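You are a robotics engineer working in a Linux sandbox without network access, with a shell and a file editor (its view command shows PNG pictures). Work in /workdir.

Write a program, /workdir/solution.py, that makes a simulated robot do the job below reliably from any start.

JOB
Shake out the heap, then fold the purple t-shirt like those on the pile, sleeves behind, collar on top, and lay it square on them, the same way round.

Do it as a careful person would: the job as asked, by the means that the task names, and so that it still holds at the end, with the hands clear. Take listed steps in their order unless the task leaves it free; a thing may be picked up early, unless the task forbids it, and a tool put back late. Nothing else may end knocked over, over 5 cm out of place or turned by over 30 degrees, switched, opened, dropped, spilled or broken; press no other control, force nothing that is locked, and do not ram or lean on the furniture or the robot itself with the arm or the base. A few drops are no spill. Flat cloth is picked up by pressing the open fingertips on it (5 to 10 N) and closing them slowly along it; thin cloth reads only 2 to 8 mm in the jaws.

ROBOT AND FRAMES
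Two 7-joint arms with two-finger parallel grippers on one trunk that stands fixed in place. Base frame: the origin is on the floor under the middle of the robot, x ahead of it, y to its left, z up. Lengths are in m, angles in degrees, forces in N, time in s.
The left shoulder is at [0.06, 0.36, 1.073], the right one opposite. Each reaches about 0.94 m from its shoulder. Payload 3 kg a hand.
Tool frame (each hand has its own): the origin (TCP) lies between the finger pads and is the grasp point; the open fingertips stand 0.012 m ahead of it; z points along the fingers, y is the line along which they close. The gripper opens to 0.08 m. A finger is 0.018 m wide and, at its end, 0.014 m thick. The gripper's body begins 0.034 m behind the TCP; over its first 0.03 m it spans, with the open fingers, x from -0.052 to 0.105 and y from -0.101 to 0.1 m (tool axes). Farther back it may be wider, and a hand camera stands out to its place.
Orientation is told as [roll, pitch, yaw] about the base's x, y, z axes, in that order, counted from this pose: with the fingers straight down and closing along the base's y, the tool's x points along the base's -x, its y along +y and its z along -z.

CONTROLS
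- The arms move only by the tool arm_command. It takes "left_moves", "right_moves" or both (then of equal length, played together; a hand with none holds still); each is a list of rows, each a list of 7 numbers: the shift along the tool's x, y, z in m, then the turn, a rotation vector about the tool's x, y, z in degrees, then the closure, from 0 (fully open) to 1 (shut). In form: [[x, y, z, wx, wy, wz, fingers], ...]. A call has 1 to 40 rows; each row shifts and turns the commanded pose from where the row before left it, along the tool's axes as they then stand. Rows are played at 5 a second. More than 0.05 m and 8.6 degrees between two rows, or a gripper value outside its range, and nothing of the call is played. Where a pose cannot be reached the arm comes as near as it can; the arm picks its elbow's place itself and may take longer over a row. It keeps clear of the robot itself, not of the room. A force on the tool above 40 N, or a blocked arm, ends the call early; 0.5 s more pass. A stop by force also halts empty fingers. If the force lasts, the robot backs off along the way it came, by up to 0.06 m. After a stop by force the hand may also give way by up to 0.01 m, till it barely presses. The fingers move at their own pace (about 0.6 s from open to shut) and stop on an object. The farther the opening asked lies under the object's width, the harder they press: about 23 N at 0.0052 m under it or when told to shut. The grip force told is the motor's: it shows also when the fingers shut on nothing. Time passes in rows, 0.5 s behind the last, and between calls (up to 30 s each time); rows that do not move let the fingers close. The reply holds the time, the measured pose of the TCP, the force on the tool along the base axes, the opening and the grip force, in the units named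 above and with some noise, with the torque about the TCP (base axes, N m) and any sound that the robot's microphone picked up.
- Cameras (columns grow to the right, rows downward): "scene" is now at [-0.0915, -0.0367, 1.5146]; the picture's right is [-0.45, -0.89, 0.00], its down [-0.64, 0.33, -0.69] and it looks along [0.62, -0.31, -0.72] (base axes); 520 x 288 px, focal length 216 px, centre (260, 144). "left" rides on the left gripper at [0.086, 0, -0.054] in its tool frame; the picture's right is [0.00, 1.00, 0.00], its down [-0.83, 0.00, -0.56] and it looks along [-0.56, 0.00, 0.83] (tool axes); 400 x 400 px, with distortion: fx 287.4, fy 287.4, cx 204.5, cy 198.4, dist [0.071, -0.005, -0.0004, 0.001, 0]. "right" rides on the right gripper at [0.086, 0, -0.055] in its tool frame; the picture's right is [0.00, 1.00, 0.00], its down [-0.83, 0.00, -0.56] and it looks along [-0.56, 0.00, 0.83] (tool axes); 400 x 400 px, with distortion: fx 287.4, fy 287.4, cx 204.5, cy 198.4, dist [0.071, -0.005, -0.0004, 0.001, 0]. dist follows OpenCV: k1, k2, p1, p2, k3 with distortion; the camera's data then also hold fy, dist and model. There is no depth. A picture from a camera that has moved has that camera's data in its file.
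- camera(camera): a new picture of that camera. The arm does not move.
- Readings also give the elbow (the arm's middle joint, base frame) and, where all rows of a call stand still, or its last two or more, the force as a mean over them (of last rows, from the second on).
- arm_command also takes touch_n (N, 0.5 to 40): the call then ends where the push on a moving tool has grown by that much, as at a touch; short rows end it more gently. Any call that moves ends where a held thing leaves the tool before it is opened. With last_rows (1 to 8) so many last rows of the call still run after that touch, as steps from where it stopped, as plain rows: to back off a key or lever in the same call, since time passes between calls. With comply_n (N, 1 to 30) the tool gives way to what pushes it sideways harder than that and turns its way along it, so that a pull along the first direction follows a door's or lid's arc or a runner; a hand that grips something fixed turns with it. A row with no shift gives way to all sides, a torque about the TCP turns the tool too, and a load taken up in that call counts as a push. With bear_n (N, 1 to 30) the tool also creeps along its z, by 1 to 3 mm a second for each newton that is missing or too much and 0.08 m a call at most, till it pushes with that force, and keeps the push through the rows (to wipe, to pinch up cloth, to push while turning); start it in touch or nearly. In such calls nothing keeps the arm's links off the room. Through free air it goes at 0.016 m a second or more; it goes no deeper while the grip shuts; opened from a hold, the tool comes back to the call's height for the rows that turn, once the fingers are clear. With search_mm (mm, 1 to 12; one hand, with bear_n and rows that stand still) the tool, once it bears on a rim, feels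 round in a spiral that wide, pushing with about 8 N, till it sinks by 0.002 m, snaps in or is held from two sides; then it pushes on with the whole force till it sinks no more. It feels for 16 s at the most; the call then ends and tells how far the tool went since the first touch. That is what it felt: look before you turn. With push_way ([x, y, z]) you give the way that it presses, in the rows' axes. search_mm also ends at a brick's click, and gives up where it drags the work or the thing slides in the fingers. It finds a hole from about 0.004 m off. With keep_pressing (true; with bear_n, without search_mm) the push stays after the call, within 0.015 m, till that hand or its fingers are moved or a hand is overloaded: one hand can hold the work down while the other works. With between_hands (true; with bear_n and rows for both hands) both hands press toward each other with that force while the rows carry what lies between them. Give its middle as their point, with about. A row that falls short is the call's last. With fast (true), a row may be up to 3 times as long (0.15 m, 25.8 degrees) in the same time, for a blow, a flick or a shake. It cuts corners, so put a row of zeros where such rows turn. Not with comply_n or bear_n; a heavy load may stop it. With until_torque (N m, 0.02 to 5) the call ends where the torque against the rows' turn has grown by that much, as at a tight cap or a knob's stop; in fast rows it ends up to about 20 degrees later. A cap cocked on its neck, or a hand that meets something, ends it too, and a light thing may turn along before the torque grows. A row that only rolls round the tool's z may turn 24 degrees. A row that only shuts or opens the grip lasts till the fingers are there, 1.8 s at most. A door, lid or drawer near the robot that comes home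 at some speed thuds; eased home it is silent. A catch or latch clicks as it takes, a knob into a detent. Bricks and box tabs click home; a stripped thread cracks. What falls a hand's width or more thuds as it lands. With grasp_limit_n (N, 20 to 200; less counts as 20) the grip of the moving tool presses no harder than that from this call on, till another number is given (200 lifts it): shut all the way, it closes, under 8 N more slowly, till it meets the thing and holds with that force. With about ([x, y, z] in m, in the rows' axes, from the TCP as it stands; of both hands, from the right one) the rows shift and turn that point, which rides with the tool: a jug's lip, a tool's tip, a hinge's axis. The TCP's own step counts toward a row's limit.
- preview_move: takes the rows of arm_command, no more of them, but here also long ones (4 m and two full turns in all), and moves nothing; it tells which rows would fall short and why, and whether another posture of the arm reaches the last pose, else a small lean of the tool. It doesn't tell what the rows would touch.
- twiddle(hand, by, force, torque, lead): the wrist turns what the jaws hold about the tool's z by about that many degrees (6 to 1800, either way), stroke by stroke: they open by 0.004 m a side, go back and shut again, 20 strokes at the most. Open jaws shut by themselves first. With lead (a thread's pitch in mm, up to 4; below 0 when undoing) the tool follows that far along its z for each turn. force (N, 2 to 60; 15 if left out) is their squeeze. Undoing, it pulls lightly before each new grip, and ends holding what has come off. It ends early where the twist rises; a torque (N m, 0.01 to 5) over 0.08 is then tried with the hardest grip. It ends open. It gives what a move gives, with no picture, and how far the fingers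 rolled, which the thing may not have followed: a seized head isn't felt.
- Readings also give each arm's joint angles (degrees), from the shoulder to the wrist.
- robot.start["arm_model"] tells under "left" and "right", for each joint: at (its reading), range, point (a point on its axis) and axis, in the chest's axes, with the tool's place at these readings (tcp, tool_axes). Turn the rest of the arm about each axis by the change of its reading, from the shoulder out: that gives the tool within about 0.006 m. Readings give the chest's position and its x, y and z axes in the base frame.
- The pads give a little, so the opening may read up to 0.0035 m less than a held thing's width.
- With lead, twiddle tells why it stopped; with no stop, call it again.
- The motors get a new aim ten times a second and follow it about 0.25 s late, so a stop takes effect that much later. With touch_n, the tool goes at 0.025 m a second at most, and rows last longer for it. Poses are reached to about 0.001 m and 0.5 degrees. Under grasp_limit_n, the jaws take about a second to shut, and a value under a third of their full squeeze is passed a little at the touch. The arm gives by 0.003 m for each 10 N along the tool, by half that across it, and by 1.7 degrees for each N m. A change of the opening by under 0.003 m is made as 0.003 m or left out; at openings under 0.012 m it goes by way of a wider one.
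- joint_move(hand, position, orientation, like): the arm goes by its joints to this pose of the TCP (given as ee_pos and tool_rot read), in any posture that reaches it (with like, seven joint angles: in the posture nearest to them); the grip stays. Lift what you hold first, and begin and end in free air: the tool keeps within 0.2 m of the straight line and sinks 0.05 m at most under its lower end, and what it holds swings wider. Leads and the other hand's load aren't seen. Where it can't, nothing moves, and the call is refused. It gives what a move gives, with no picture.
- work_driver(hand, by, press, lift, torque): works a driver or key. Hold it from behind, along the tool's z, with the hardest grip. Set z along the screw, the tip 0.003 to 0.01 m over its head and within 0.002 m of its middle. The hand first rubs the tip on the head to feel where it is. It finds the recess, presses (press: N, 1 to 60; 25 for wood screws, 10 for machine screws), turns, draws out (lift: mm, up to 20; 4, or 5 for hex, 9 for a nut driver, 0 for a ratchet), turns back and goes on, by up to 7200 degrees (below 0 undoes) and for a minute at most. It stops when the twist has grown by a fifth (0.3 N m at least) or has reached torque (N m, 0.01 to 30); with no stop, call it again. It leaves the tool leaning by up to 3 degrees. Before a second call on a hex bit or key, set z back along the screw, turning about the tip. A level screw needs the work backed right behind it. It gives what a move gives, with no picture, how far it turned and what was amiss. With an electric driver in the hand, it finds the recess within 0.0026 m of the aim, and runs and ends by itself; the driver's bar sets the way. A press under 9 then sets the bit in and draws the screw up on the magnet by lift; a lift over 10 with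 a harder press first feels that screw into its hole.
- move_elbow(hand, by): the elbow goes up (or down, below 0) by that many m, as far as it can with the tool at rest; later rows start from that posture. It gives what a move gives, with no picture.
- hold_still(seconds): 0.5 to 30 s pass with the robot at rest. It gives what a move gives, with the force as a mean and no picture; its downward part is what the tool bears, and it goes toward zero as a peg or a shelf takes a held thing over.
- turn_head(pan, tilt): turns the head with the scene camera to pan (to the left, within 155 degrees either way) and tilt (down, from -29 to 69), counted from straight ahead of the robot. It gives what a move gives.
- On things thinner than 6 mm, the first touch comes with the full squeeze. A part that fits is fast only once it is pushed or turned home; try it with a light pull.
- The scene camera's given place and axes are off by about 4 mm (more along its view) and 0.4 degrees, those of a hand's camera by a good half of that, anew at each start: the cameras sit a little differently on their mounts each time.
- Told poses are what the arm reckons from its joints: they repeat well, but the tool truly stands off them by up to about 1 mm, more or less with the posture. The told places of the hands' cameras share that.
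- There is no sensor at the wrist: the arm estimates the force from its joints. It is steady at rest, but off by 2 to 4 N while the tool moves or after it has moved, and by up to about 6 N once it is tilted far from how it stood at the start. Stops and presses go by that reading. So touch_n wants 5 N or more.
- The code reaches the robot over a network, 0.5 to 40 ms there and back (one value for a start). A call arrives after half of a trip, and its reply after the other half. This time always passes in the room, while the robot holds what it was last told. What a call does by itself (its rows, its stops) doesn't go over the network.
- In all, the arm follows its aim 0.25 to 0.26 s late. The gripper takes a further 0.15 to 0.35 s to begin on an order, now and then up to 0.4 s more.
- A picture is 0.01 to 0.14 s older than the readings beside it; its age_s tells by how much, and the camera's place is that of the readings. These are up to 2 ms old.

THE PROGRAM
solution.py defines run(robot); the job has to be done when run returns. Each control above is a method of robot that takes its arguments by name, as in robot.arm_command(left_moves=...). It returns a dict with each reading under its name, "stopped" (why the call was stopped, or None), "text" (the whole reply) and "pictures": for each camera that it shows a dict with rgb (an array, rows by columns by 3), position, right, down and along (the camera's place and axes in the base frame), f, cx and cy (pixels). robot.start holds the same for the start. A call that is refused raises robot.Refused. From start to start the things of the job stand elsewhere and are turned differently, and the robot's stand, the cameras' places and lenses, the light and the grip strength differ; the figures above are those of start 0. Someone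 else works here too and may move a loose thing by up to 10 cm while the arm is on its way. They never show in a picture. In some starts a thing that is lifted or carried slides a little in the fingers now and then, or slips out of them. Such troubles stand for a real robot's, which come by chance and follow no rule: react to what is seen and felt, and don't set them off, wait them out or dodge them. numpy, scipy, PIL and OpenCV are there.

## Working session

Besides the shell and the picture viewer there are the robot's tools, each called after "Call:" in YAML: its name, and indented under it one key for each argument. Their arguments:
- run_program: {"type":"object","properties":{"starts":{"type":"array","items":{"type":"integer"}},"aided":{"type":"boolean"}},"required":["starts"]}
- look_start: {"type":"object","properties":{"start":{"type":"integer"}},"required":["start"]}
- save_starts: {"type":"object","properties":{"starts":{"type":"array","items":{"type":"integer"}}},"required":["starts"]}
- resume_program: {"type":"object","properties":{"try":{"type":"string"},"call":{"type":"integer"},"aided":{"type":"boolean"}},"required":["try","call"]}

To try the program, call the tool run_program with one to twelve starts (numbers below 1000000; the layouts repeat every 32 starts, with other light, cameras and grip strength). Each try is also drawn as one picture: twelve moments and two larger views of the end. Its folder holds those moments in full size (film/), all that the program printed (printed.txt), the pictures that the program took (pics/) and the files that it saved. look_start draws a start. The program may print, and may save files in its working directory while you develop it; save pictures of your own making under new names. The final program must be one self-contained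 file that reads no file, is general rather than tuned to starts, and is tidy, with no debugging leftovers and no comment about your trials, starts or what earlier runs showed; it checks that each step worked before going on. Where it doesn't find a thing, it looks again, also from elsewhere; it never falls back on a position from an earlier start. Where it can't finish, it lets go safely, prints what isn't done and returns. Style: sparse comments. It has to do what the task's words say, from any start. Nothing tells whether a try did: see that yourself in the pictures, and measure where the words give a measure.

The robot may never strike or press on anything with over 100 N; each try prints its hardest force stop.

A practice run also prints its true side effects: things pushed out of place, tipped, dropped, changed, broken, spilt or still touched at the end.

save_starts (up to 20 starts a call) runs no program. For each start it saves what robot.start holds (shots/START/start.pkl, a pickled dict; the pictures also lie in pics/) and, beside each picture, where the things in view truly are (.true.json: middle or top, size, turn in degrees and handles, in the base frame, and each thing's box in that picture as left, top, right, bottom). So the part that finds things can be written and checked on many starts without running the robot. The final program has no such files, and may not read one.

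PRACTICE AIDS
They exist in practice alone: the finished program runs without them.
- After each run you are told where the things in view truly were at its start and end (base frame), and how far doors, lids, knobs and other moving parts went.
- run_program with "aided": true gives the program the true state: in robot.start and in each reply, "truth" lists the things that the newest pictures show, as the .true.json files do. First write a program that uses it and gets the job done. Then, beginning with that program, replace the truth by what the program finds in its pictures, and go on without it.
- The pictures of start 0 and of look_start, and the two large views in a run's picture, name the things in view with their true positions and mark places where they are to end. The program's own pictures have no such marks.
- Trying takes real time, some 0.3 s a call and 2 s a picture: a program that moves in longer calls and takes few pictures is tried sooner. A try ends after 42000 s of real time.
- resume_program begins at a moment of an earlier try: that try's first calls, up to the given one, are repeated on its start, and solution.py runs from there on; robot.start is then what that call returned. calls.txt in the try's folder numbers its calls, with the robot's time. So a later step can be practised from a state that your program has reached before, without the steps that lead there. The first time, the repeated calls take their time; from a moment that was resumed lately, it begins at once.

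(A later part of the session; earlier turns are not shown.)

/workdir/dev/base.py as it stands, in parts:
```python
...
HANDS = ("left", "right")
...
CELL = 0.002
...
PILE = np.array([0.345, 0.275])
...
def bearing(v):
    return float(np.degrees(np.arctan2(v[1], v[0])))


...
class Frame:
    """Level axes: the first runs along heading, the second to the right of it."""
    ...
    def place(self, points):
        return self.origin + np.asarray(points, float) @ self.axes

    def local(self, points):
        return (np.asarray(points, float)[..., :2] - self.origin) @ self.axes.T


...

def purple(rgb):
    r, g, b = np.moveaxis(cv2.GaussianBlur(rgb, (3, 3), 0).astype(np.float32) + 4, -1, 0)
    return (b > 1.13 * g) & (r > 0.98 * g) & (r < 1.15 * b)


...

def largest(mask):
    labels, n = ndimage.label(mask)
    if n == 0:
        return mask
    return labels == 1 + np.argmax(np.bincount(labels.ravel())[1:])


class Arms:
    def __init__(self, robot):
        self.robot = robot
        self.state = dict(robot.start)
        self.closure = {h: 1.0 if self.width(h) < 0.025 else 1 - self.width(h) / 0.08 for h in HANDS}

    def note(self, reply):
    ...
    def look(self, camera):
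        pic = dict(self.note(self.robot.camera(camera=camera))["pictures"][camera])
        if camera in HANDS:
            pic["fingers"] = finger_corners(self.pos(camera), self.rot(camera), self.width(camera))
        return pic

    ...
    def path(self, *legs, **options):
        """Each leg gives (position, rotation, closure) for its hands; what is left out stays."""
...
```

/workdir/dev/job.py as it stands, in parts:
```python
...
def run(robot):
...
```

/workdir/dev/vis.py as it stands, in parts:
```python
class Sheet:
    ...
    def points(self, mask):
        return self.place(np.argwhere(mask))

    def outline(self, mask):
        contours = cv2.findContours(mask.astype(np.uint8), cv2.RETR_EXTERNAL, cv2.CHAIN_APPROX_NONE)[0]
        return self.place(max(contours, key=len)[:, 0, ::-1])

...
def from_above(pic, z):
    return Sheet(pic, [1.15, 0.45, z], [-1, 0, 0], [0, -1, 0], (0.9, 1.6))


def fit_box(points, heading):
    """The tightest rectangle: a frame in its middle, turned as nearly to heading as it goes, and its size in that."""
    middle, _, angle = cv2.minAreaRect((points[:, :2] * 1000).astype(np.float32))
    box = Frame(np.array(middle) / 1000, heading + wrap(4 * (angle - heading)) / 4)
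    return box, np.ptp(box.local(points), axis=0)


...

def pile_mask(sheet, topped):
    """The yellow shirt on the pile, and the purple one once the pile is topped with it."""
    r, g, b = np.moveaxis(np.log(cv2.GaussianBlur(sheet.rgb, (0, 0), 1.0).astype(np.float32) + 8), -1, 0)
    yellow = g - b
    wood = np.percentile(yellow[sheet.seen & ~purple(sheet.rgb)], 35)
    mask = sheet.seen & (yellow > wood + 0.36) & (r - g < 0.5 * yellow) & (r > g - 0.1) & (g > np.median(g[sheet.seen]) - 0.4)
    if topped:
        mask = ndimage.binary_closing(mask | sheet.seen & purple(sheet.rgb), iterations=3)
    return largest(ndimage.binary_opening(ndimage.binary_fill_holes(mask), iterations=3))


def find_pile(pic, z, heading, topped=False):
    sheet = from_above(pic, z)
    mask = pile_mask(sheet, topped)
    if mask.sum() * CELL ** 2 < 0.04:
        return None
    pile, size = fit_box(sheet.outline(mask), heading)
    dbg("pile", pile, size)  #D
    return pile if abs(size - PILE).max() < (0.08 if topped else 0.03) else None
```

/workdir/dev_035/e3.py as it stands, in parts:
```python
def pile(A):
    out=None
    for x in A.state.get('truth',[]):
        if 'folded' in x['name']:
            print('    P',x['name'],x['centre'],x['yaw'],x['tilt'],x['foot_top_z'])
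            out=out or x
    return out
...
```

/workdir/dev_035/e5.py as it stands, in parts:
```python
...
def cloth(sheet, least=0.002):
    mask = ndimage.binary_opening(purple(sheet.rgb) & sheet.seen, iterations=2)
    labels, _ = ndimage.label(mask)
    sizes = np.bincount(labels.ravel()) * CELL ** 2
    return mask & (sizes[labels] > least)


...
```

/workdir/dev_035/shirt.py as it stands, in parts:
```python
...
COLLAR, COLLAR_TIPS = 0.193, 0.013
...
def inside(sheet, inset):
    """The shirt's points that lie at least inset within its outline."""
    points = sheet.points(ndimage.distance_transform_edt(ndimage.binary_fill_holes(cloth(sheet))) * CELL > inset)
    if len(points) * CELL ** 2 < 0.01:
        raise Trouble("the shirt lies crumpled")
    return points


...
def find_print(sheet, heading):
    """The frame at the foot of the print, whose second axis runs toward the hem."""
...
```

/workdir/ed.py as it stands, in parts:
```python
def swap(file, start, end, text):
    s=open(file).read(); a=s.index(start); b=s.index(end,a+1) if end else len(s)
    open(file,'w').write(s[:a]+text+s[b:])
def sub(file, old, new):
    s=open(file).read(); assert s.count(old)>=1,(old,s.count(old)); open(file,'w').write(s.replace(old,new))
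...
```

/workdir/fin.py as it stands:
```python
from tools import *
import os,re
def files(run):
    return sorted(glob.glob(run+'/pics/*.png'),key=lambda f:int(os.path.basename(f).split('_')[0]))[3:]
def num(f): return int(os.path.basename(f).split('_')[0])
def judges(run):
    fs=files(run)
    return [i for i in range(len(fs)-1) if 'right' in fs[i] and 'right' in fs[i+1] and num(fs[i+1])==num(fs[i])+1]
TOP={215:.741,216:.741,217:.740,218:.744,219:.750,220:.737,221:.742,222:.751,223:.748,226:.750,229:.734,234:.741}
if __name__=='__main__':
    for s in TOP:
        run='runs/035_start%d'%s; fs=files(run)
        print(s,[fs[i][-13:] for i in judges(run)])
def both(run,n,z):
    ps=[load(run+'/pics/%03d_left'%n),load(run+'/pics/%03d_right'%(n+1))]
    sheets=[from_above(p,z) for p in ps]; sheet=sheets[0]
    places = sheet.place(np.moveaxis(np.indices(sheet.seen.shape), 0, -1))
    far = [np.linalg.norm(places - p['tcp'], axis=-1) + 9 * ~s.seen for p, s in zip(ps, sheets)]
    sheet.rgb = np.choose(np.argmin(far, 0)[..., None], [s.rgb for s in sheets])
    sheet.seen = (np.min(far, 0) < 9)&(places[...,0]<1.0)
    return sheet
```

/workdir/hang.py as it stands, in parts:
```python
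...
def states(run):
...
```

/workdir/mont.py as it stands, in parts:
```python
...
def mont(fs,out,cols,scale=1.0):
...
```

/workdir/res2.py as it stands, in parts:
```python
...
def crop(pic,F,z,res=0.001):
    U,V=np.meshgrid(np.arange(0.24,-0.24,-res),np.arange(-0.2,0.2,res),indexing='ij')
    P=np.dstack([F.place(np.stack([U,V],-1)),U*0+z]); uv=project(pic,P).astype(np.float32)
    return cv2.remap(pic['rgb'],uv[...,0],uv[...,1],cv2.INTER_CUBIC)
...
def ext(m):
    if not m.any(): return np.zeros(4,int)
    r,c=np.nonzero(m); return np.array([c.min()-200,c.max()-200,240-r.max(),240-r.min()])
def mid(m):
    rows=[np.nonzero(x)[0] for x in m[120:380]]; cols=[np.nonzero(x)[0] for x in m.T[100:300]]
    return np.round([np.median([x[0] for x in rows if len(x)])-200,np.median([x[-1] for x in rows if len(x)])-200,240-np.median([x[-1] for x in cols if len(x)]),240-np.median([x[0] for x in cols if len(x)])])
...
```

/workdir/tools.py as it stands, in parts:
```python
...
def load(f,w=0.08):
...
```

```bash
cd /workdir && cat > t36.py <<'E'
from fin import *
import pickle,collections
R=pickle.load(open('/tmp/col.pk','rb')); D=collections.defaultdict(list)
for r in R: D[r[0].split('start')[1],r[1]].append((np.log(r[4]),np.log(r[6]),r[9]))
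im=np.full((600,600,3),255,np.uint8)
for cam,col in (('left',(255,0,0)),('right',(0,150,0)),('scene',(0,0,255))):
    M=np.array([np.median(v,0) for k,v in D.items() if k[1]==cam]); sd=np.array([np.std(np.array(v)[:,:2]@[[1,1],[-1,1]],0) for k,v in D.items() if k[1]==cam and len(v)>5])
    W=M[:,:2]@[[1,1],[-1,1]]
    print(cam,len(M),'u,v',M.mean(0).round(2),'hue,mag mean',W.mean(0).round(2),'sd',W.std(0).round(3),'range',W.min(0).round(2),W.max(0).round(2),'within sd',np.median(sd,0).round(3))
    for u,v,_ in M: cv2.circle(im,(int(100+u*700),int(550-v*700)),3,col,-1)
cv2.line(im,(100,0),(100,600),0); cv2.line(im,(0,550),(600,550),0)
fs=['runs/011_start10/pics/010_left.png','runs/029_start146/pics/184_right.png']+files('runs/035_start216')[:9]
mont([cv2.resize(im,(400,400))]+fs,'pics/m.png',4,0.8)
E
python3 t36.py; head -30 runs/035_start216/calls.txt | tr '\n' ';'
```

```text
left 81 u,v [  0.18   0.39 124.89] hue,mag mean [-0.21  0.57] sd [0.097 0.034] range [-0.37  0.48] [0.21 0.67] within sd [0.005 0.02 ]
right 81 u,v [  0.18   0.4  119.96] hue,mag mean [-0.22  0.57] sd [0.078 0.031] range [-0.48  0.48] [-0.01  0.66] within sd [0.011 0.029]
scene 78 u,v [ 0.31  0.55 61.54] hue,mag mean [-0.24  0.86] sd [0.089 0.095] range [-0.4   0.64] [-0.07  1.05] within sd [0.012 0.089]
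1 1.6 s arm_command;2 1.7 s camera;3 3.5 s arm_command;4 7.4 s arm_command;5 8.5 s arm_command;6 8.7 s camera;7 9.9 s turn_head;8 16.4 s arm_command;9 18.5 s arm_command;10 18.6 s camera;11 21.1 s arm_command;12 21.2 s camera;13 21.2 s camera;14 23.5 s arm_command;15 27.7 s arm_command;16 33.9 s arm_command;17 33.9 s camera;18 37.7 s arm_command;19 41.2 s arm_command;20 41.3 s camera;21 44.0 s arm_command;22 44.1 s camera;23 44.1 s camera;24 47.0 s arm_command;25 49.0 s arm_command;26 55.2 s arm_command;27 55.2 s camera;28 59.4 s arm_command;29 62.3 s arm_command;30 62.4 s camera;
```

View /workdir/pics/m.png

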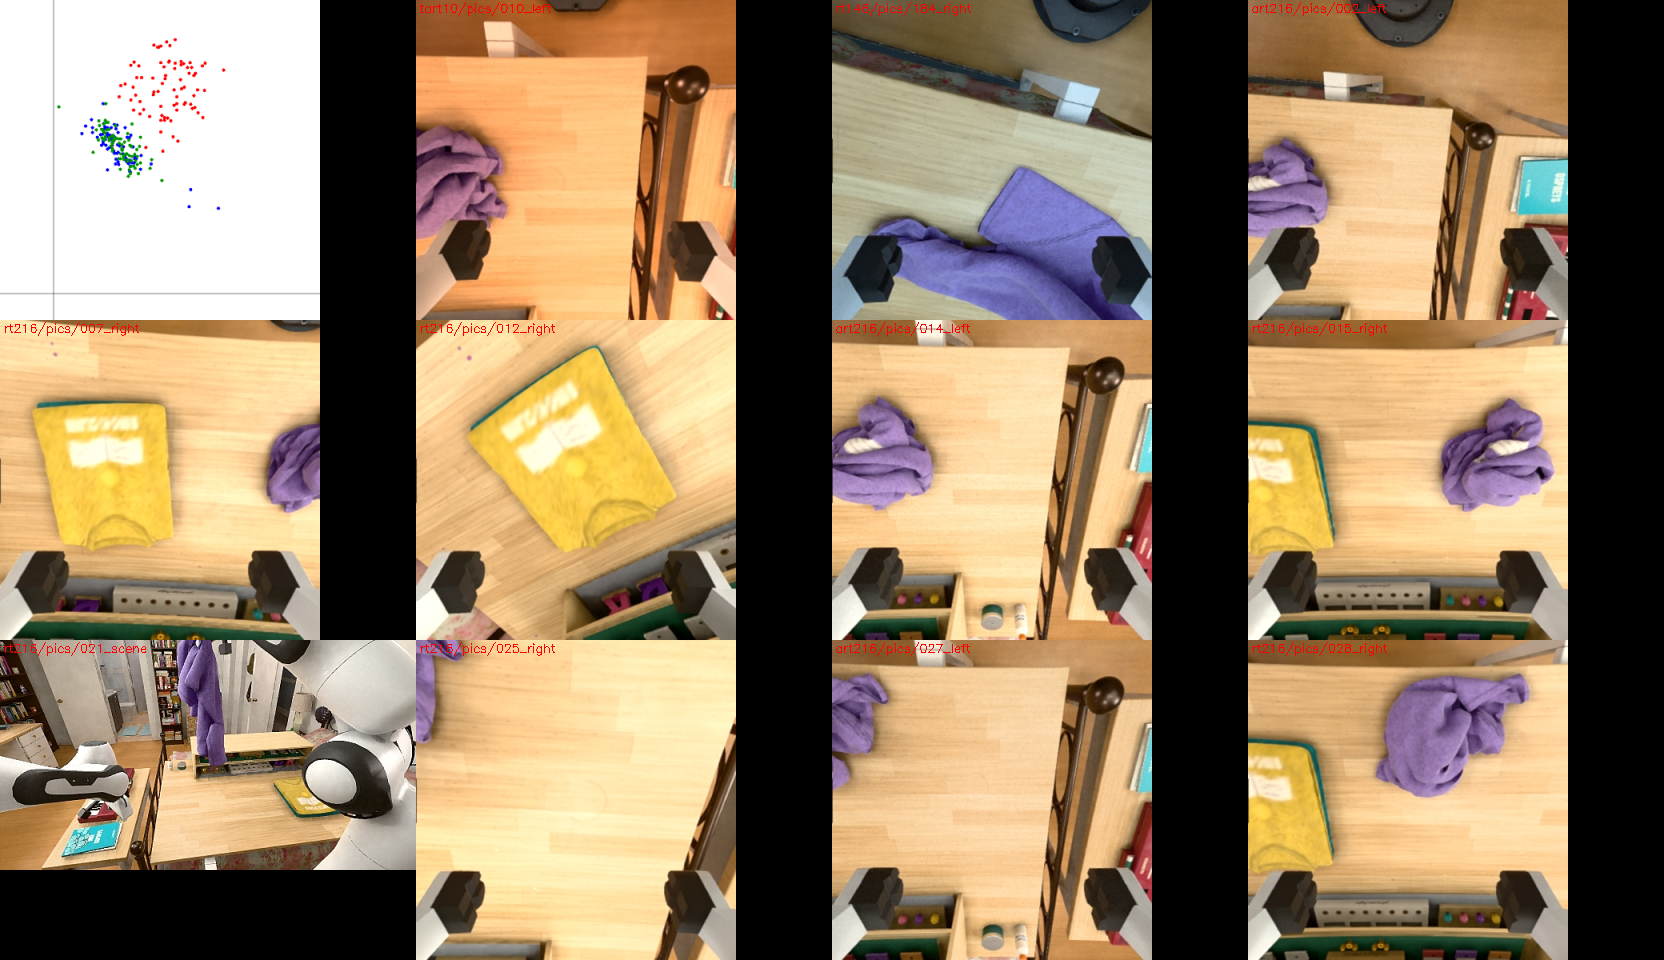

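```bash
cd /workdir && sed -n '/^def pile_mask/,$p' dev/vis.py && cat > e36.py <<'E'
from ed import *
swap(B,'def purple(rgb):','def largest','''def channels(rgb):
    return np.moveaxis(cv2.GaussianBlur(rgb, (3, 3), 0).astype(np.float32) + 4, -1, 0)


def purple(rgb):
    r, g, b = channels(rgb)
    return (b > 1.13 * g) & (r > 0.98 * g) & (r < 1.15 * b)


def teal(rgb):
    r, g, b = channels(rgb)
    return (g > 1.4 * r) & (b > 1.2 * r)


def colour_cast(rgb):
    """How many pixels show the shirt, and the gains that give it its colour in white light."""
    r, g, b = channels(rgb)
    shirt = largest(ndimage.binary_opening((abs(np.log(r * b / g ** 2) - 0.8) < 0.45) & (r < 1.5 * b) & (b > 50), iterations=2))
    warmth = np.median((r / b)[shirt]) / 0.8 if shirt.any() else 1.0
    return shirt.sum(), (warmth ** -0.5, 1.0, warmth ** 0.5)


''')
sub(B,'''        self.state = dict(robot.start)
''','''        self.state = dict(robot.start)
        self.cast = dict.fromkeys((*HANDS, "scene"), (1500, (1.0, 1.0, 1.0)))
''')
sub(B,'''["pictures"][camera])
''','''["pictures"][camera])
        self.cast[camera] = max(self.cast[camera], colour_cast(pic["rgb"]))
        pic["rgb"] = np.minimum(pic["rgb"] * np.array(self.cast[camera][1]) + 0.5, 255).astype(np.uint8)
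''')
swap(V,'def pile_mask','def find_pile','''def pile_mask(sheet, topped):
    """The yellow shirt on the pile, and the purple one once the pile is topped with it."""
    r, g, b = np.moveaxis(np.log(cv2.GaussianBlur(sheet.rgb, (0, 0), 1.0).astype(np.float32) + 8), -1, 0)
    light = sheet.seen & (r > g - 0.25) & (g > b) & (g > np.median(g[sheet.seen]) - 0.4)
    if not light.any():
        return light
    yellow = 2 * g - r - b
    yellow = (yellow - np.percentile(yellow[light], 35)) * light
    mask = yellow > np.clip(0.5 * cv2.blur(yellow, (31, 31)).max(), 0.25 if topped else 0.08, 0.4)
    if topped:
        mask = ndimage.binary_closing(mask | sheet.seen & purple(sheet.rgb), iterations=3)
    return largest(ndimage.binary_opening(ndimage.binary_fill_holes(mask), iterations=3))


''')
E
PYTHONPATH=. python3 e36.py; cat > t37.py <<'E'
from fin import *
from multiprocessing import Pool
import pickle,final_035 as O
def bal(p,c): return dict(p,rgb=np.minimum(p['rgb']*np.array(c[1])+.5,255).astype(np.uint8))
def box(mask_fn,p,z):
    sh=from_above(p,z); m=mask_fn(sh,False)
    if m.sum()*CELL**2<0.02: return None
    b,s=fit_box(sh.outline(m),0)
    if s[1]>s[0]: b,s=fit_box(sh.outline(m),90)
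    return np.r_[b.origin,b.heading,s,m.sum()*CELL**2]
def one(run):
    out=[]; cast=(1500,(1.,1.,1.)); s=int(run.split('start')[1])
    if os.path.exists(run+'/trace.txt'):
        from hang import states
        S=states(run); top=S[-1]['top']; want={x['file'] for x in S if x['where'].startswith('look<search')}
    else: top=TOP[s]; want=None
    for f in [f for f in files(run) if 'right' in f][:45]:
        p=load(f); cast=max(cast,colour_cast(p['rgb']))
        if want is not None and f not in want: continue
        out.append((f,top,cast,box(O.pile_mask,p,top+.036),box(pile_mask,bal(p,cast),top+.036)))
    return out
if __name__=='__main__':
    R=sum(Pool(2).map(one,sorted(glob.glob('runs/029_*')+glob.glob('runs/03[235]_start*'))),[]); pickle.dump(R,open('/tmp/pile.pk','wb'))
    ok=lambda b:b is not None and abs(b[3:5]-PILE).max()<0.03 and b[5]>0.04
    print(len(R),'old ok',sum(ok(r[3]) for r in R),'new ok',sum(ok(r[4]) for r in R))
    D=np.array([np.r_[Frame(r[3][:2],r[3][2]).local(r[4][:2])*1000,r[4][2]-r[3][2],(r[4][3:5]-r[3][3:5])*1000,r[4][3:5]*1000] for r in R if ok(r[3]) and ok(r[4])])
    print(np.round(np.percentile(D,[0,1,10,50,90,99,100],axis=0),1))
    for r in R:
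        if ok(r[3])!=ok(r[4]): print(r[0],None if r[3] is None else r[3].round(3),None if r[4] is None else r[4].round(3))
E
time python3 t37.py
```

```text
def pile_mask(sheet, topped):
    """The yellow shirt on the pile, and the purple one once the pile is topped with it."""
    r, g, b = np.moveaxis(np.log(cv2.GaussianBlur(sheet.rgb, (0, 0), 1.0).astype(np.float32) + 8), -1, 0)
    yellow = g - b
    wood = np.percentile(yellow[sheet.seen & ~purple(sheet.rgb)], 35)
    mask = sheet.seen & (yellow > wood + 0.36) & (r - g < 0.5 * yellow) & (r > g - 0.1) & (g > np.median(g[sheet.seen]) - 0.4)
    if topped:
        mask = ndimage.binary_closing(mask | sheet.seen & purple(sheet.rgb), iterations=3)
    return largest(ndimage.binary_opening(ndimage.binary_fill_holes(mask), iterations=3))


def find_pile(pic, z, heading, topped=False):
    sheet = from_above(pic, z)
    mask = pile_mask(sheet, topped)
    if mask.sum() * CELL ** 2 < 0.04:
        return None
    pile, size = fit_box(sheet.outline(mask), heading)
    dbg("pile", pile, size)  #D
    return pile if abs(size - PILE).max() < (0.08 if topped else 0.03) else None
994 old ok 543 new ok 565
[[-2.900e+00 -6.700e+00 -3.300e+00 -1.500e+00 -4.000e+00  3.224e+02
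   2.539e+02]
 [-2.000e+00 -3.000e+00 -1.300e+00 -9.000e-01 -6.000e-01  3.422e+02
   2.720e+02]
 [-1.000e+00 -1.200e+00 -6.000e-01  2.000e-01  4.000e-01  3.452e+02
   2.740e+02]
 [ 0.000e+00  0.000e+00  0.000e+00  2.000e+00  2.000e+00  3.490e+02
   2.766e+02]
 [ 7.000e-01  1.200e+00  5.000e-01  4.100e+00  4.100e+00  3.520e+02
   2.791e+02]
 [ 1.100e+00  2.300e+00  1.200e+00  7.000e+00  7.100e+00  3.548e+02
   2.808e+02]
 [ 2.200e+00  2.700e+00  1.700e+00  9.200e+00  8.400e+00  3.563e+02
   2.835e+02]]
runs/029_start152/pics/198_right.png [ 7.6000e-01 -3.8700e-01  8.2747e+01  2.9300e-01  2.6300e-01  3.6000e-02] [ 0.765 -0.361 81.87   0.347  0.274  0.089]
runs/032_start169/pics/177_right.png [ 0.754 -0.399 -7.667  0.264  0.263  0.028] [ 0.762 -0.358 81.634  0.347  0.274  0.09 ]
runs/032_start169/pics/179_right.png [ 7.550e-01 -3.890e-01  8.187e+01  2.850e-01  2.650e-01  3.200e-02] [ 0.761 -0.358 81.069  0.35   0.274  0.09 ]
runs/035_start226/pics/174_right.png None [ 0.551 -0.572 -2.468  0.349  0.276  0.09 ]
runs/035_start226/pics/176_right.png [ 0.553 -0.569 -3.311  0.343  0.267  0.037] [ 0.552 -0.571 -2.748  0.351  0.276  0.091]
runs/035_start226/pics/184_right.png None [ 0.754 -0.382 80.38   0.351  0.275  0.091]
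runs/035_start226/pics/186_right.png None [ 0.751 -0.382 79.992  0.349  0.274  0.09 ]
runs/035_start226/pics/188_right.png None [ 0.752 -0.382 79.634  0.353  0.276  0.092]
runs/035_start226/pics/192_right.png None [ 0.75  -0.385 79.846  0.35   0.28   0.09 ]
runs/035_start226/pics/202_right.png None [ 0.747 -0.384 80.34   0.353  0.275  0.087]
runs/035_start226/pics/208_right.png None [ 7.4300e-01 -4.0300e-01  8.0087e+01  3.1600e-01  2.7500e-01  6.2000e-02]
runs/035_start226/pics/210_right.png None [ 0.747 -0.384 80.272  0.352  0.274  0.086]
runs/035_start226/pics/217_right.png None [ 7.4300e-01 -4.0200e-01  8.0159e+01  3.1700e-01  2.7400e-01  6.2000e-02]
runs/035_start226/pics/219_right.png None [ 0.746 -0.384 80.538  0.354  0.274  0.087]
runs/035_start226/pics/225_right.png None [ 7.4400e-01 -4.0300e-01  8.0256e+01  3.1500e-01  2.7500e-01  6.1000e-02]
runs/035_start226/pics/227_right.png None [ 0.747 -0.384 80.181  0.353  0.275  0.086]
runs/035_start226/pics/233_right.png None [ 7.4300e-01 -4.0300e-01  8.0181e+01  3.1600e-01  2.7400e-01  6.2000e-02]
runs/035_start226/pics/235_right.png None [ 0.747 -0.384 80.181  0.353  0.276  0.086]
runs/035_start226/pics/245_right.png None [ 0.747 -0.384 80.074  0.352  0.274  0.086]
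runs/035_start226/pics/251_right.png None [ 7.4500e-01 -4.0100e-01  7.9919e+01  3.1800e-01  2.7500e-01  6.2000e-02]
runs/035_start226/pics/253_right.png None [ 0.747 -0.384 80.272  0.354  0.275  0.088]
runs/035_start226/pics/262_right.png None [ 0.746 -0.384 80.181  0.353  0.275  0.087]
real	1m1.422s
user	1m26.540s
sys	0m27.232s
```

```bash
cd /workdir && cat > t38.py <<'E'
from t37 import *
R=pickle.load(open('/tmp/pile.pk','rb'))
ok=lambda b:b is not None and abs(b[3:5]-PILE).max()<0.03 and b[5]>0.04
G=[r for r in R if ok(r[4])]
print([(r[0][5:],round(r[4][5],3)) for r in G if r[4][5]<0.082 and '226' not in r[0]])
rng=np.random.default_rng(0); bad=0; ims=[]
sel=[r for r in G if r[4][5]>0.085]; sel=sel[::6]+[r for r in sel if '226' in r[0] or '169' in r[0]]
for r in sel:
    p=bal(load(r[0]),r[2])
    for w,e,fix in ((0.45,1,0),(0.45,1.0,1),(-0.4,1,0),(-0.4,0.8,1),(0,1.2,0),(0,0.55,0)):
        g=np.exp([w/2,0,-w/2]); q=bal(p,(0,g*e))
        if fix: q=bal(q,(0,1/g))
        b=box(pile_mask,q,r[1]+.036)
        if not ok(b) or b[5]<0.07 or np.linalg.norm(b[:2]-r[4][:2])>0.005:
            print(r[0][5:],w,e,fix,None if b is None else b.round(3).tolist()); sh=from_above(q,r[1]+.036); im=sh.rgb[...,::-1].copy(); cv2.drawContours(im,cv2.findContours(pile_mask(sh,False).astype(np.uint8),0,1)[0],-1,(0,0,255),2); ims.append(im)
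print(len(sel)*6,len(ims))
if ims: mont(ims[::max(1,len(ims)//12)][:12],'pics/m.png',4,0.5)
D=[]
for run in sorted(glob.glob('runs/03[235]_start*')):
    rr=[r for r in R if r[0].startswith(run)][-1]
    for f in files(run)[-4:]:
        p=load(f); a=O.find_pile(p,rr[1]+.048,20,True); b=find_pile(bal(p,rr[2]),rr[1]+.048,20,True)
        if a and b: D.append([*a.local(b.origin)*1000,b.heading-a.heading])
        elif a or b: print('topped',f,bool(a),bool(b))
print(len(D),np.percentile(D,[0,5,50,95,100],axis=0).round(1))
E
python3 t38.py
```

```text
[('032_start174/pics/007_right.png', np.float64(0.082)), ('033_start205/pics/205_right.png', np.float64(0.082)), ('035_start215/pics/007_right.png', np.float64(0.082)), ('035_start229/pics/147_right.png', np.float64(0.05)), ('035_start229/pics/191_right.png', np.float64(0.073)), ('035_start229/pics/348_right.png', np.float64(0.059))]
756 0
topped runs/033_start213/pics/248_right.png False True
topped runs/035_start226/pics/328_right.png False True
topped runs/035_start226/pics/335_right.png False True
topped runs/035_start226/pics/337_right.png False True
116 [[-2.1 -2.6 -1.5]
 [-0.6 -1.4 -0.7]
 [-0.  -0.   0. ]
 [ 0.8  0.7  0.4]
 [ 4.5  3.4  0.7]]
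```

```bash
cd /workdir && cat > dbl.py <<'E'
from res2 import *
from hang import states
import pickle
def bal(p,c): return dict(p,rgb=np.minimum(p['rgb']*np.array(c[1])+.5,255).astype(np.uint8))
import fin,tools
_load=tools.load
def load(f):
    p=_load(f); return bal(p,max((1500,(1.,1.,1.)),colour_cast(p['rgb'])))
fin.load=load
def collect(pattern):
    out=[]
    for run in sorted(glob.glob(pattern)):
        fs=files(run); s=int(run.split('start')[1]); top=states(run)[-1]['top'] if os.path.exists(run+'/trace.txt') else TOP[s]
        P=[i for i in range(len(fs)-1) if 'left' in fs[i] and 'right' in fs[i+1] and num(fs[i+1])==num(fs[i])+1]
        last=None
        for i in P:
            a,b=_load(fs[i]),_load(fs[i+1]); d=a['tcp']-b['tcp']
            if abs(np.linalg.norm(d)-0.38)>0.005: last=None; continue
            head=bearing(d)-90; sh=both(run,num(fs[i]),top+.025)
            box,size=fit_box(sh.outline(cloth(sh)),head)
            if size[1]>0.28: last=dict(packet=size,pn=num(fs[i])); continue
            if last is None: continue
            if 'sheet' not in last: last.update(run=run,n=num(fs[i]),sheet=sh,head=head,top=top,size=size); sh.uv=None; out.append(last)
            elif i+2<len(fs) and 'right' in fs[i+2] or 'scene' in fs[i+2]:
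                j=[k for k in range(i+2,len(fs)) if 'scene' not in fs[k]][0]
                pic=load(fs[i-1]); F=find_pile(pic,top+.036,90)
                if F is None: continue
                im1=crop(load(fs[j]),F,top+.048); m1=largest(ndimage.binary_fill_holes(purple(im1))); sh.uv=None
                last.update(final=im1,ext=ext(m1),mid=mid(m1),sheet2=sh,pile=F,jf=fs[j])
    return out
if __name__=='__main__':
    D=collect('runs/029_*')+collect('runs/03[235]_start*'); pickle.dump(D,open('/tmp/dbl.pk','wb')); print(len(D),sum('final' in d for d in D))
E
python3 dbl.py; cat > t39.py <<'E'
from dbl import *
D=pickle.load(open('/tmp/dbl.pk','rb')); rows=[]
for d in D:
    sh=d['sheet']
    try: foot=find_print(sh,d['head'])
    except Trouble as e: print(d['run'],d['n'],e); continue
    mask=cloth(sh); g=sh.rgb[...,1]; P=foot.local(sh.points(ndimage.binary_fill_holes(mask)&~mask&(g>1.3*np.median(g[mask]))))
    box,size=fit_box(sh.outline(mask),d['head']); middle=foot.local(box.origin)[0]
    dep=[np.ptp([0,*P[abs(P[:,0]-u)<0.008,1]]) for u in (-0.06,0.06)]
    across,along=foot.local(inside(sh,0)).T
    nf=[np.sum(abs(across-middle-u)<0.006)*CELL**2/0.012 for u in (-0.1,0.1)]
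    rr,cc=np.argwhere(mask).mean(0).astype(int); im=np.zeros((170,300,3),np.uint8); im[:,:130]=np.pad(sh.rgb,((0,0),(70,0),(0,0)))[rr-85:rr+85,cc+5:cc+135,::-1]
    if 'final' in d: im[14:156,130:]=cv2.resize(np.rot90(d['final'])[...,::-1],(170,142),interpolation=cv2.INTER_AREA)
    cv2.putText(im,'%s_%s %d %d|%d|%d'%(d['run'][6:8],d['run'][14:],dep[0]*1000,dep[1]*1000,1000*(nf[0]-nf[1]),len(P)*.04),(112,11),0,0.45,(0,255,255),1)
    rows.append((min(dep),im))
rows.sort(key=lambda r:r[0]); mont([r[1] for r in rows[:42]],'pics/m.png',6,1); print(np.round([r[0]*1000 for r in rows]))
E
python3 t39.py
```

```text
58 51
[ 21.  27.  50.  51.  51.  55.  64.  64.  67.  67.  68.  69.  70.  70.
  72.  78.  78.  82.  83.  86.  93.  94.  94.  95.  96.  97.  98.  98.
  98.  98.  98.  99. 100. 100. 100. 100. 100. 101. 101. 101. 101. 101.
 102. 102. 102. 102. 102. 102. 102. 102. 103. 103. 103. 103. 104. 104.
 105. 106.]
numpy/_core/fromnumeric.py:3860: RuntimeWarning: Mean of empty slice.
  return _methods._mean(a, axis=axis, dtype=dtype,
numpy/_core/_methods.py:144: RuntimeWarning: invalid value encountered in scalar divide
  ret = ret.dtype.type(ret / rcount)
```

View /workdir/pics/m.png

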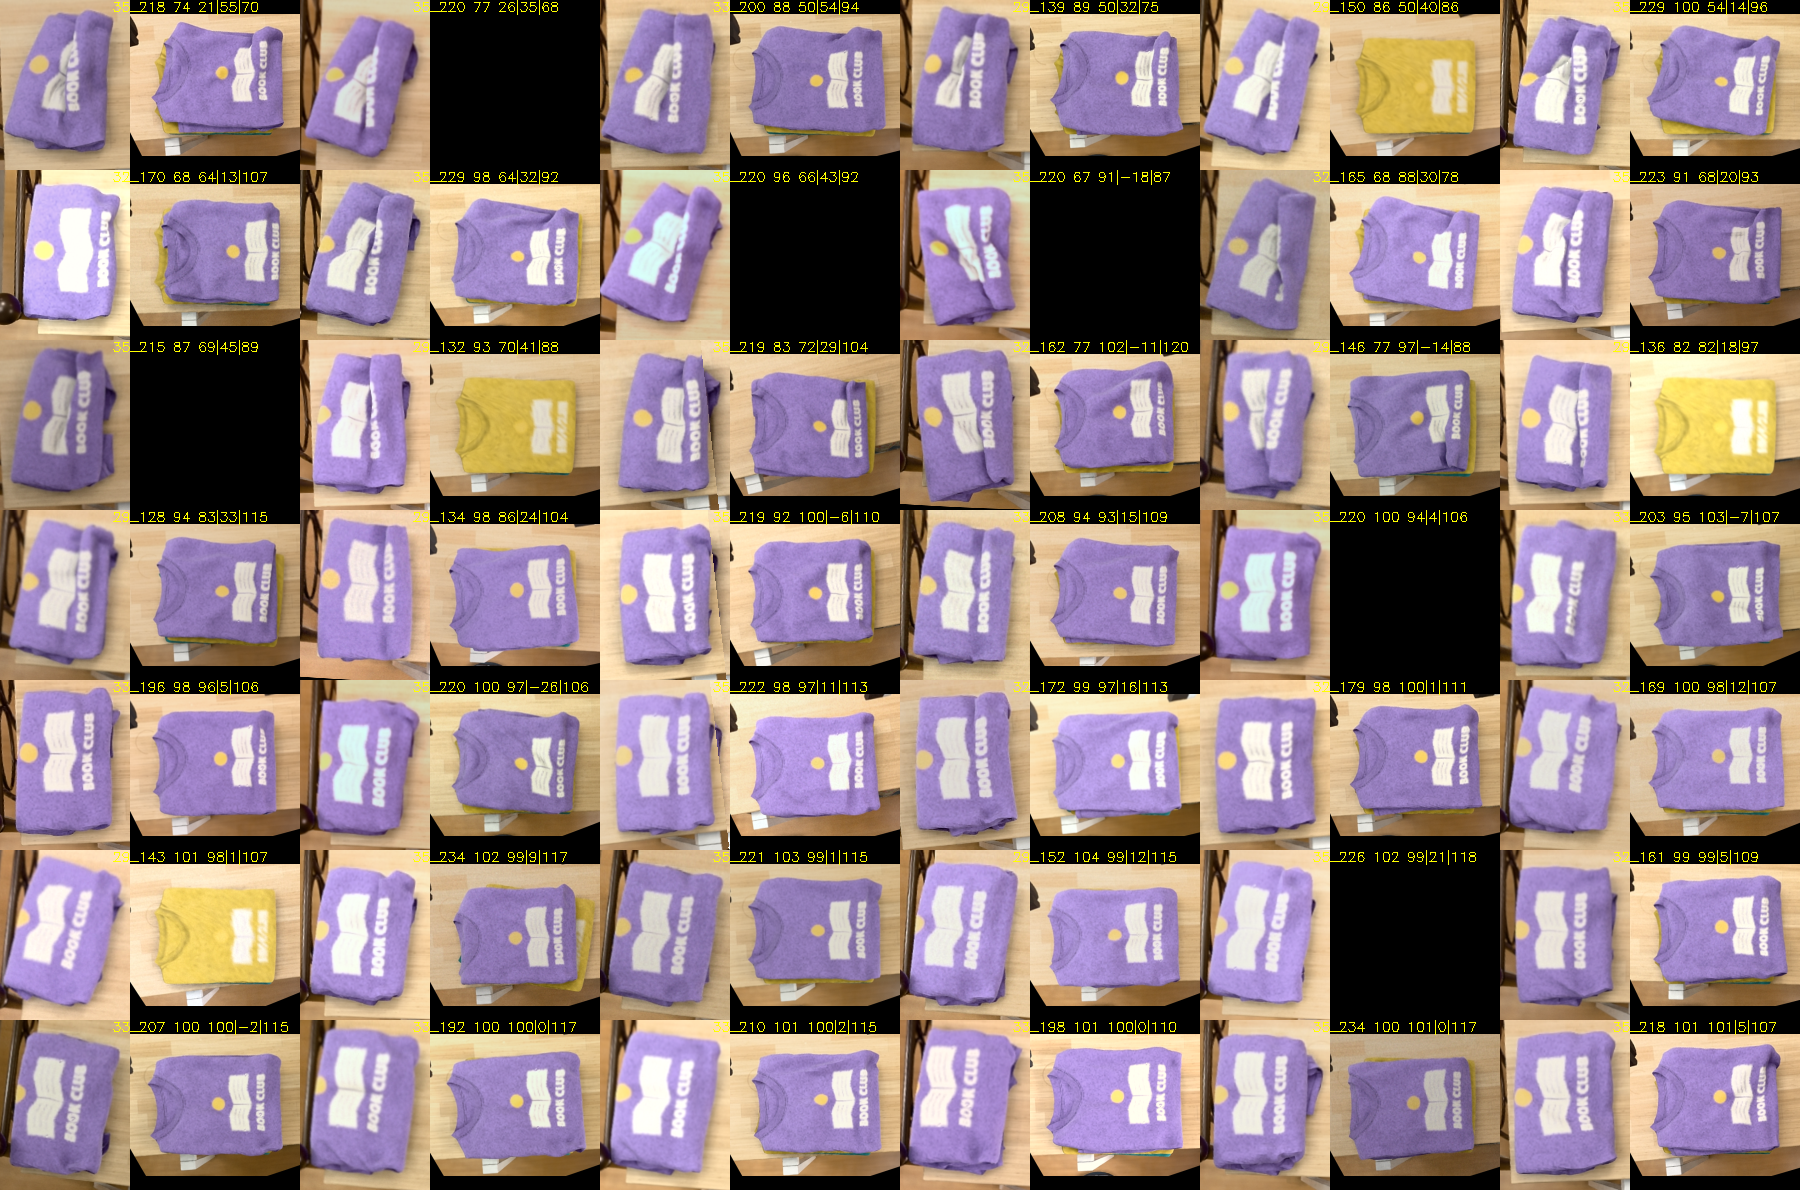

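```bash
cd /workdir && cat > t40.py <<'E'
from dbl import *
D=pickle.load(open('/tmp/dbl.pk','rb')); rows=[]; ims=[]
print('foot len packet | pile rel edge: across along turn | near far fold collar | print x, foot y, skew')
for d in D:
    if d['run'][5:8] not in ('033','035') or 'final' not in d: continue
    sh=d['sheet2']; foot=find_print(sh,d['head'])
    mask=cloth(sh); g=sh.rgb[...,1]; P=foot.local(sh.points(ndimage.binary_fill_holes(mask)&~mask&(g>1.3*np.median(g[mask]))))
    if min(np.ptp([0,*P[abs(P[:,0]-u)<0.008,1]]) for u in (-0.06,0.06))<0.086: continue
    box,size=fit_box(sh.outline(mask),d['head']); middle=foot.local(box.origin)[0]
    across,along=foot.local(inside(sh,0)).T
    e=[along[abs(across-middle-u)<0.01].max() for u in (-0.11,0,0.11)]
    edge=Frame(foot.place([middle,along.max()]),foot.heading)
    rel=edge.local(d['pile'].place([COLLAR,0.002]))
    s2=from_above(load(d['jf']),d['top']+.052); f2=find_print(s2,d['pile'].heading-90); q=Frame(d['pile'].origin,d['pile'].heading-90).local(f2.origin)
    r=[along.max(),*e,-along.min(),middle,d['packet'][1],*rel,(d['pile'].heading-90-edge.heading)/1000,*d['mid']/1000,*q,(f2.heading-d['pile'].heading+90)/1000]
    rows.append(r); print(d['run'][5:],d['n'],' '.join('%4d'%round(1000*x) for x in r))
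A=np.array(rows)*1000; N='foot en em ef top mid packet racross ralong rturn'.split()
for name,y in (('centre along',(A[:,12]+A[:,13])/2),('collar',A[:,13]),('fold',A[:,12]),('centre across',(A[:,10]+A[:,11])/2),('width',A[:,11]-A[:,10]),('print x',A[:,14]),('skew',A[:,16])):
    print(name,y.mean().round(1),y.std().round(1),{n:(round(float(np.corrcoef(A[:,i],y)[0,1]),2),round(float(np.polyfit(A[:,i],y,1)[0]),2)) for i,n in enumerate(N)})
print(A.mean(0).round(1),A.std(0).round(1))
E
python3 t40.py
```

```text
foot len packet | pile rel edge: across along turn | near far fold collar | print x, foot y, skew
033_start192 168   65   65   63   58  137  -24  338  -11    9    0 -146  136 -189  170   17  140    0
033_start196 185   52   36   38   46  156  -19  352   -8    8   -2 -141  149 -170  161   26  143    2
033_start198 187   82   74   68   82  133  -23  333   -8    9    2 -135  156 -185  176   31  142    0
033_start203 142   66   64   59   58  136    3  332   -9    3    2 -143  142 -180  161   -2  136   -1
033_start205 190   48   45   45   47  146   -8  325   -2    5   -5 -139  136 -167  182    5  131    2
033_start207 128   68   57   57   59  132   -8  334    1    9   -2 -139  138 -183  170    5  139    0
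033_start208 160   47   35   42   46  148   -8  348    0    2   -2 -138  141 -172  162   -3  141   -3
033_start209 122   64   34   46   64  140    9  321    3    6   -7 -139  146 -174  154  -13  141   -1
033_start210 206   51   48   50   48  152  -11  319   -2    9    2 -131  142 -181  161   16  148    2
033_start213 190   56   39   48   53  133   -7  318   -2    8    3 -131  142 -171  169   12  140    0
033_start214 162   65   54   56   57  133  -12  336   -5    8    0 -142  143 -181  176   11  135   -2
035_start215 169   44   39   39   42  149   -1  314  -11    2    0 -142  128 -152  180   -8  129   -2
035_start215 410   45   31   35   43  149  -15  308    0    6   -3 -138  137 -150  179   10  128    1
035_start215 679   78   36   56   61  133  -10  320    0    8   -3 -133  128 -156  178    1  132   -2
035_start216 129   56   54   52   52  141    2  333   -7    3    2 -129  141 -184  168    9  139   -1
035_start217 160   54   54   42   52  149  -18  335   -8   11    2 -147  130 -177  174   11  138   -1
035_start218 336   56   42   44   56  159  -17  314    0    9   -7 -137  160 -177  164   29  141    1
035_start219 354   36   30   29   35  148   -4  330   -6    5   -5 -129  149 -158  173    6  132    1
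035_start220 673   55   35   40   55  141   -3  324  -10    0    1 -127  147 -168  161   -9  138   -1
035_start221 152   54   46   52   52  148   -5  321   -4   14   -3 -123  153 -182  171   10  142   -1
035_start222 159   53   53   41   40  145  -17  345   -5   10   -2 -144  133 -171  170   11  135    3
035_start234 155   55   42   46   47  145    0  317   -9   12   -1 -137  131 -171  155   -5  134    2
035_start234 371   73   40   61   47  142  -22  315   -2    1   -4 -142  128 -159  182   13  129    1
centre along -1.3 7.9 {'foot': (-0.21, -0.15), 'en': (-0.46, -0.32), 'em': (-0.32, -0.26), 'ef': (-0.4, -0.33), 'top': (0.08, 0.09), 'mid': (-0.16, -0.14), 'packet': (-0.4, -0.28), 'racross': (0.11, 0.21), 'ralong': (-0.31, -0.69), 'rturn': (-0.27, -0.74)}
collar 169.4 8.2 {'foot': (0.08, 0.06), 'en': (0.09, 0.07), 'em': (0.13, 0.11), 'ef': (-0.08, -0.07), 'top': (-0.16, -0.17), 'mid': (-0.43, -0.4), 'packet': (-0.2, -0.14), 'racross': (0.02, 0.04), 'ralong': (-0.09, -0.21), 'rturn': (-0.03, -0.08)}
fold -172.1 10.7 {'foot': (-0.37, -0.36), 'en': (-0.74, -0.7), 'em': (-0.57, -0.64), 'ef': (-0.53, -0.6), 'top': (0.25, 0.35), 'mid': (0.09, 0.12), 'packet': (-0.44, -0.41), 'racross': (0.15, 0.38), 'ralong': (-0.39, -1.18), 'rturn': (-0.38, -1.4)}
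centre across 1.8 6.5 {'foot': (-0.08, -0.05), 'en': (-0.1, -0.06), 'em': (-0.07, -0.05), 'ef': (0.24, 0.16), 'top': (0.13, 0.12), 'mid': (0.18, 0.13), 'packet': (-0.08, -0.04), 'racross': (0.12, 0.18), 'ralong': (0.12, 0.22), 'rturn': (-0.14, -0.31)}
width 277.7 8.1 {'foot': (0.09, 0.07), 'en': (0.3, 0.22), 'em': (0.08, 0.07), 'ef': (0.36, 0.3), 'top': (0.2, 0.21), 'mid': (-0.29, -0.27), 'packet': (0.36, 0.26), 'racross': (-0.0, -0.0), 'ralong': (0.15, 0.33), 'rturn': (-0.2, -0.56)}
print x 7.9 11.3 {'foot': (0.19, 0.2), 'en': (0.38, 0.37), 'em': (0.26, 0.31), 'ef': (0.2, 0.23), 'top': (0.22, 0.32), 'mid': (-0.8, -1.04), 'packet': (0.2, 0.2), 'racross': (-0.01, -0.04), 'ralong': (0.42, 1.33), 'rturn': (0.03, 0.12)}
skew 0.0 1.4 {'foot': (-0.19, -0.03), 'en': (-0.0, -0.0), 'em': (-0.19, -0.03), 'ef': (-0.33, -0.05), 'top': (0.42, 0.08), 'mid': (-0.42, -0.07), 'packet': (0.0, 0.0), 'racross': (-0.07, -0.02), 'ralong': (0.29, 0.11), 'rturn': (-0.19, -0.09)}
[  57.6   45.8   48.2   52.2  143.2   -9.4  327.5   -4.5    6.8   -1.4
 -137.   140.7 -172.1  169.4    7.9  137.1    0. ] [10.9 11.4  9.6  9.5  7.5  8.7 11.5  4.1  3.6  2.9  6.2  8.8 10.7  8.2
 11.3  5.2  1.4]
```

```bash
cd /workdir && cat > t41.py <<'E'
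from fin import *
ims=[]
for run,lo,hi in (('runs/035_start229',140,225),('runs/035_start229',347,349),('runs/035_start234',183,215)):
  for f in files(run):
    if lo<=num(f)<=hi:
        sh=from_above(load(f),0.765); im=sh.rgb[70:430,80:700,::-1].copy(); cv2.putText(im,f[14:17]+' '+f[-13:-4],(3,25),0,0.9,(0,0,255),2); ims.append(im)
mont(ims,'pics/m.png',6,0.5)
E
python3 t41.py; cat runs/035_start229/printed.txt | head
```

```text
fold: the left hand holds nothing
fold: the shirt does not lie neatly on the pile
```

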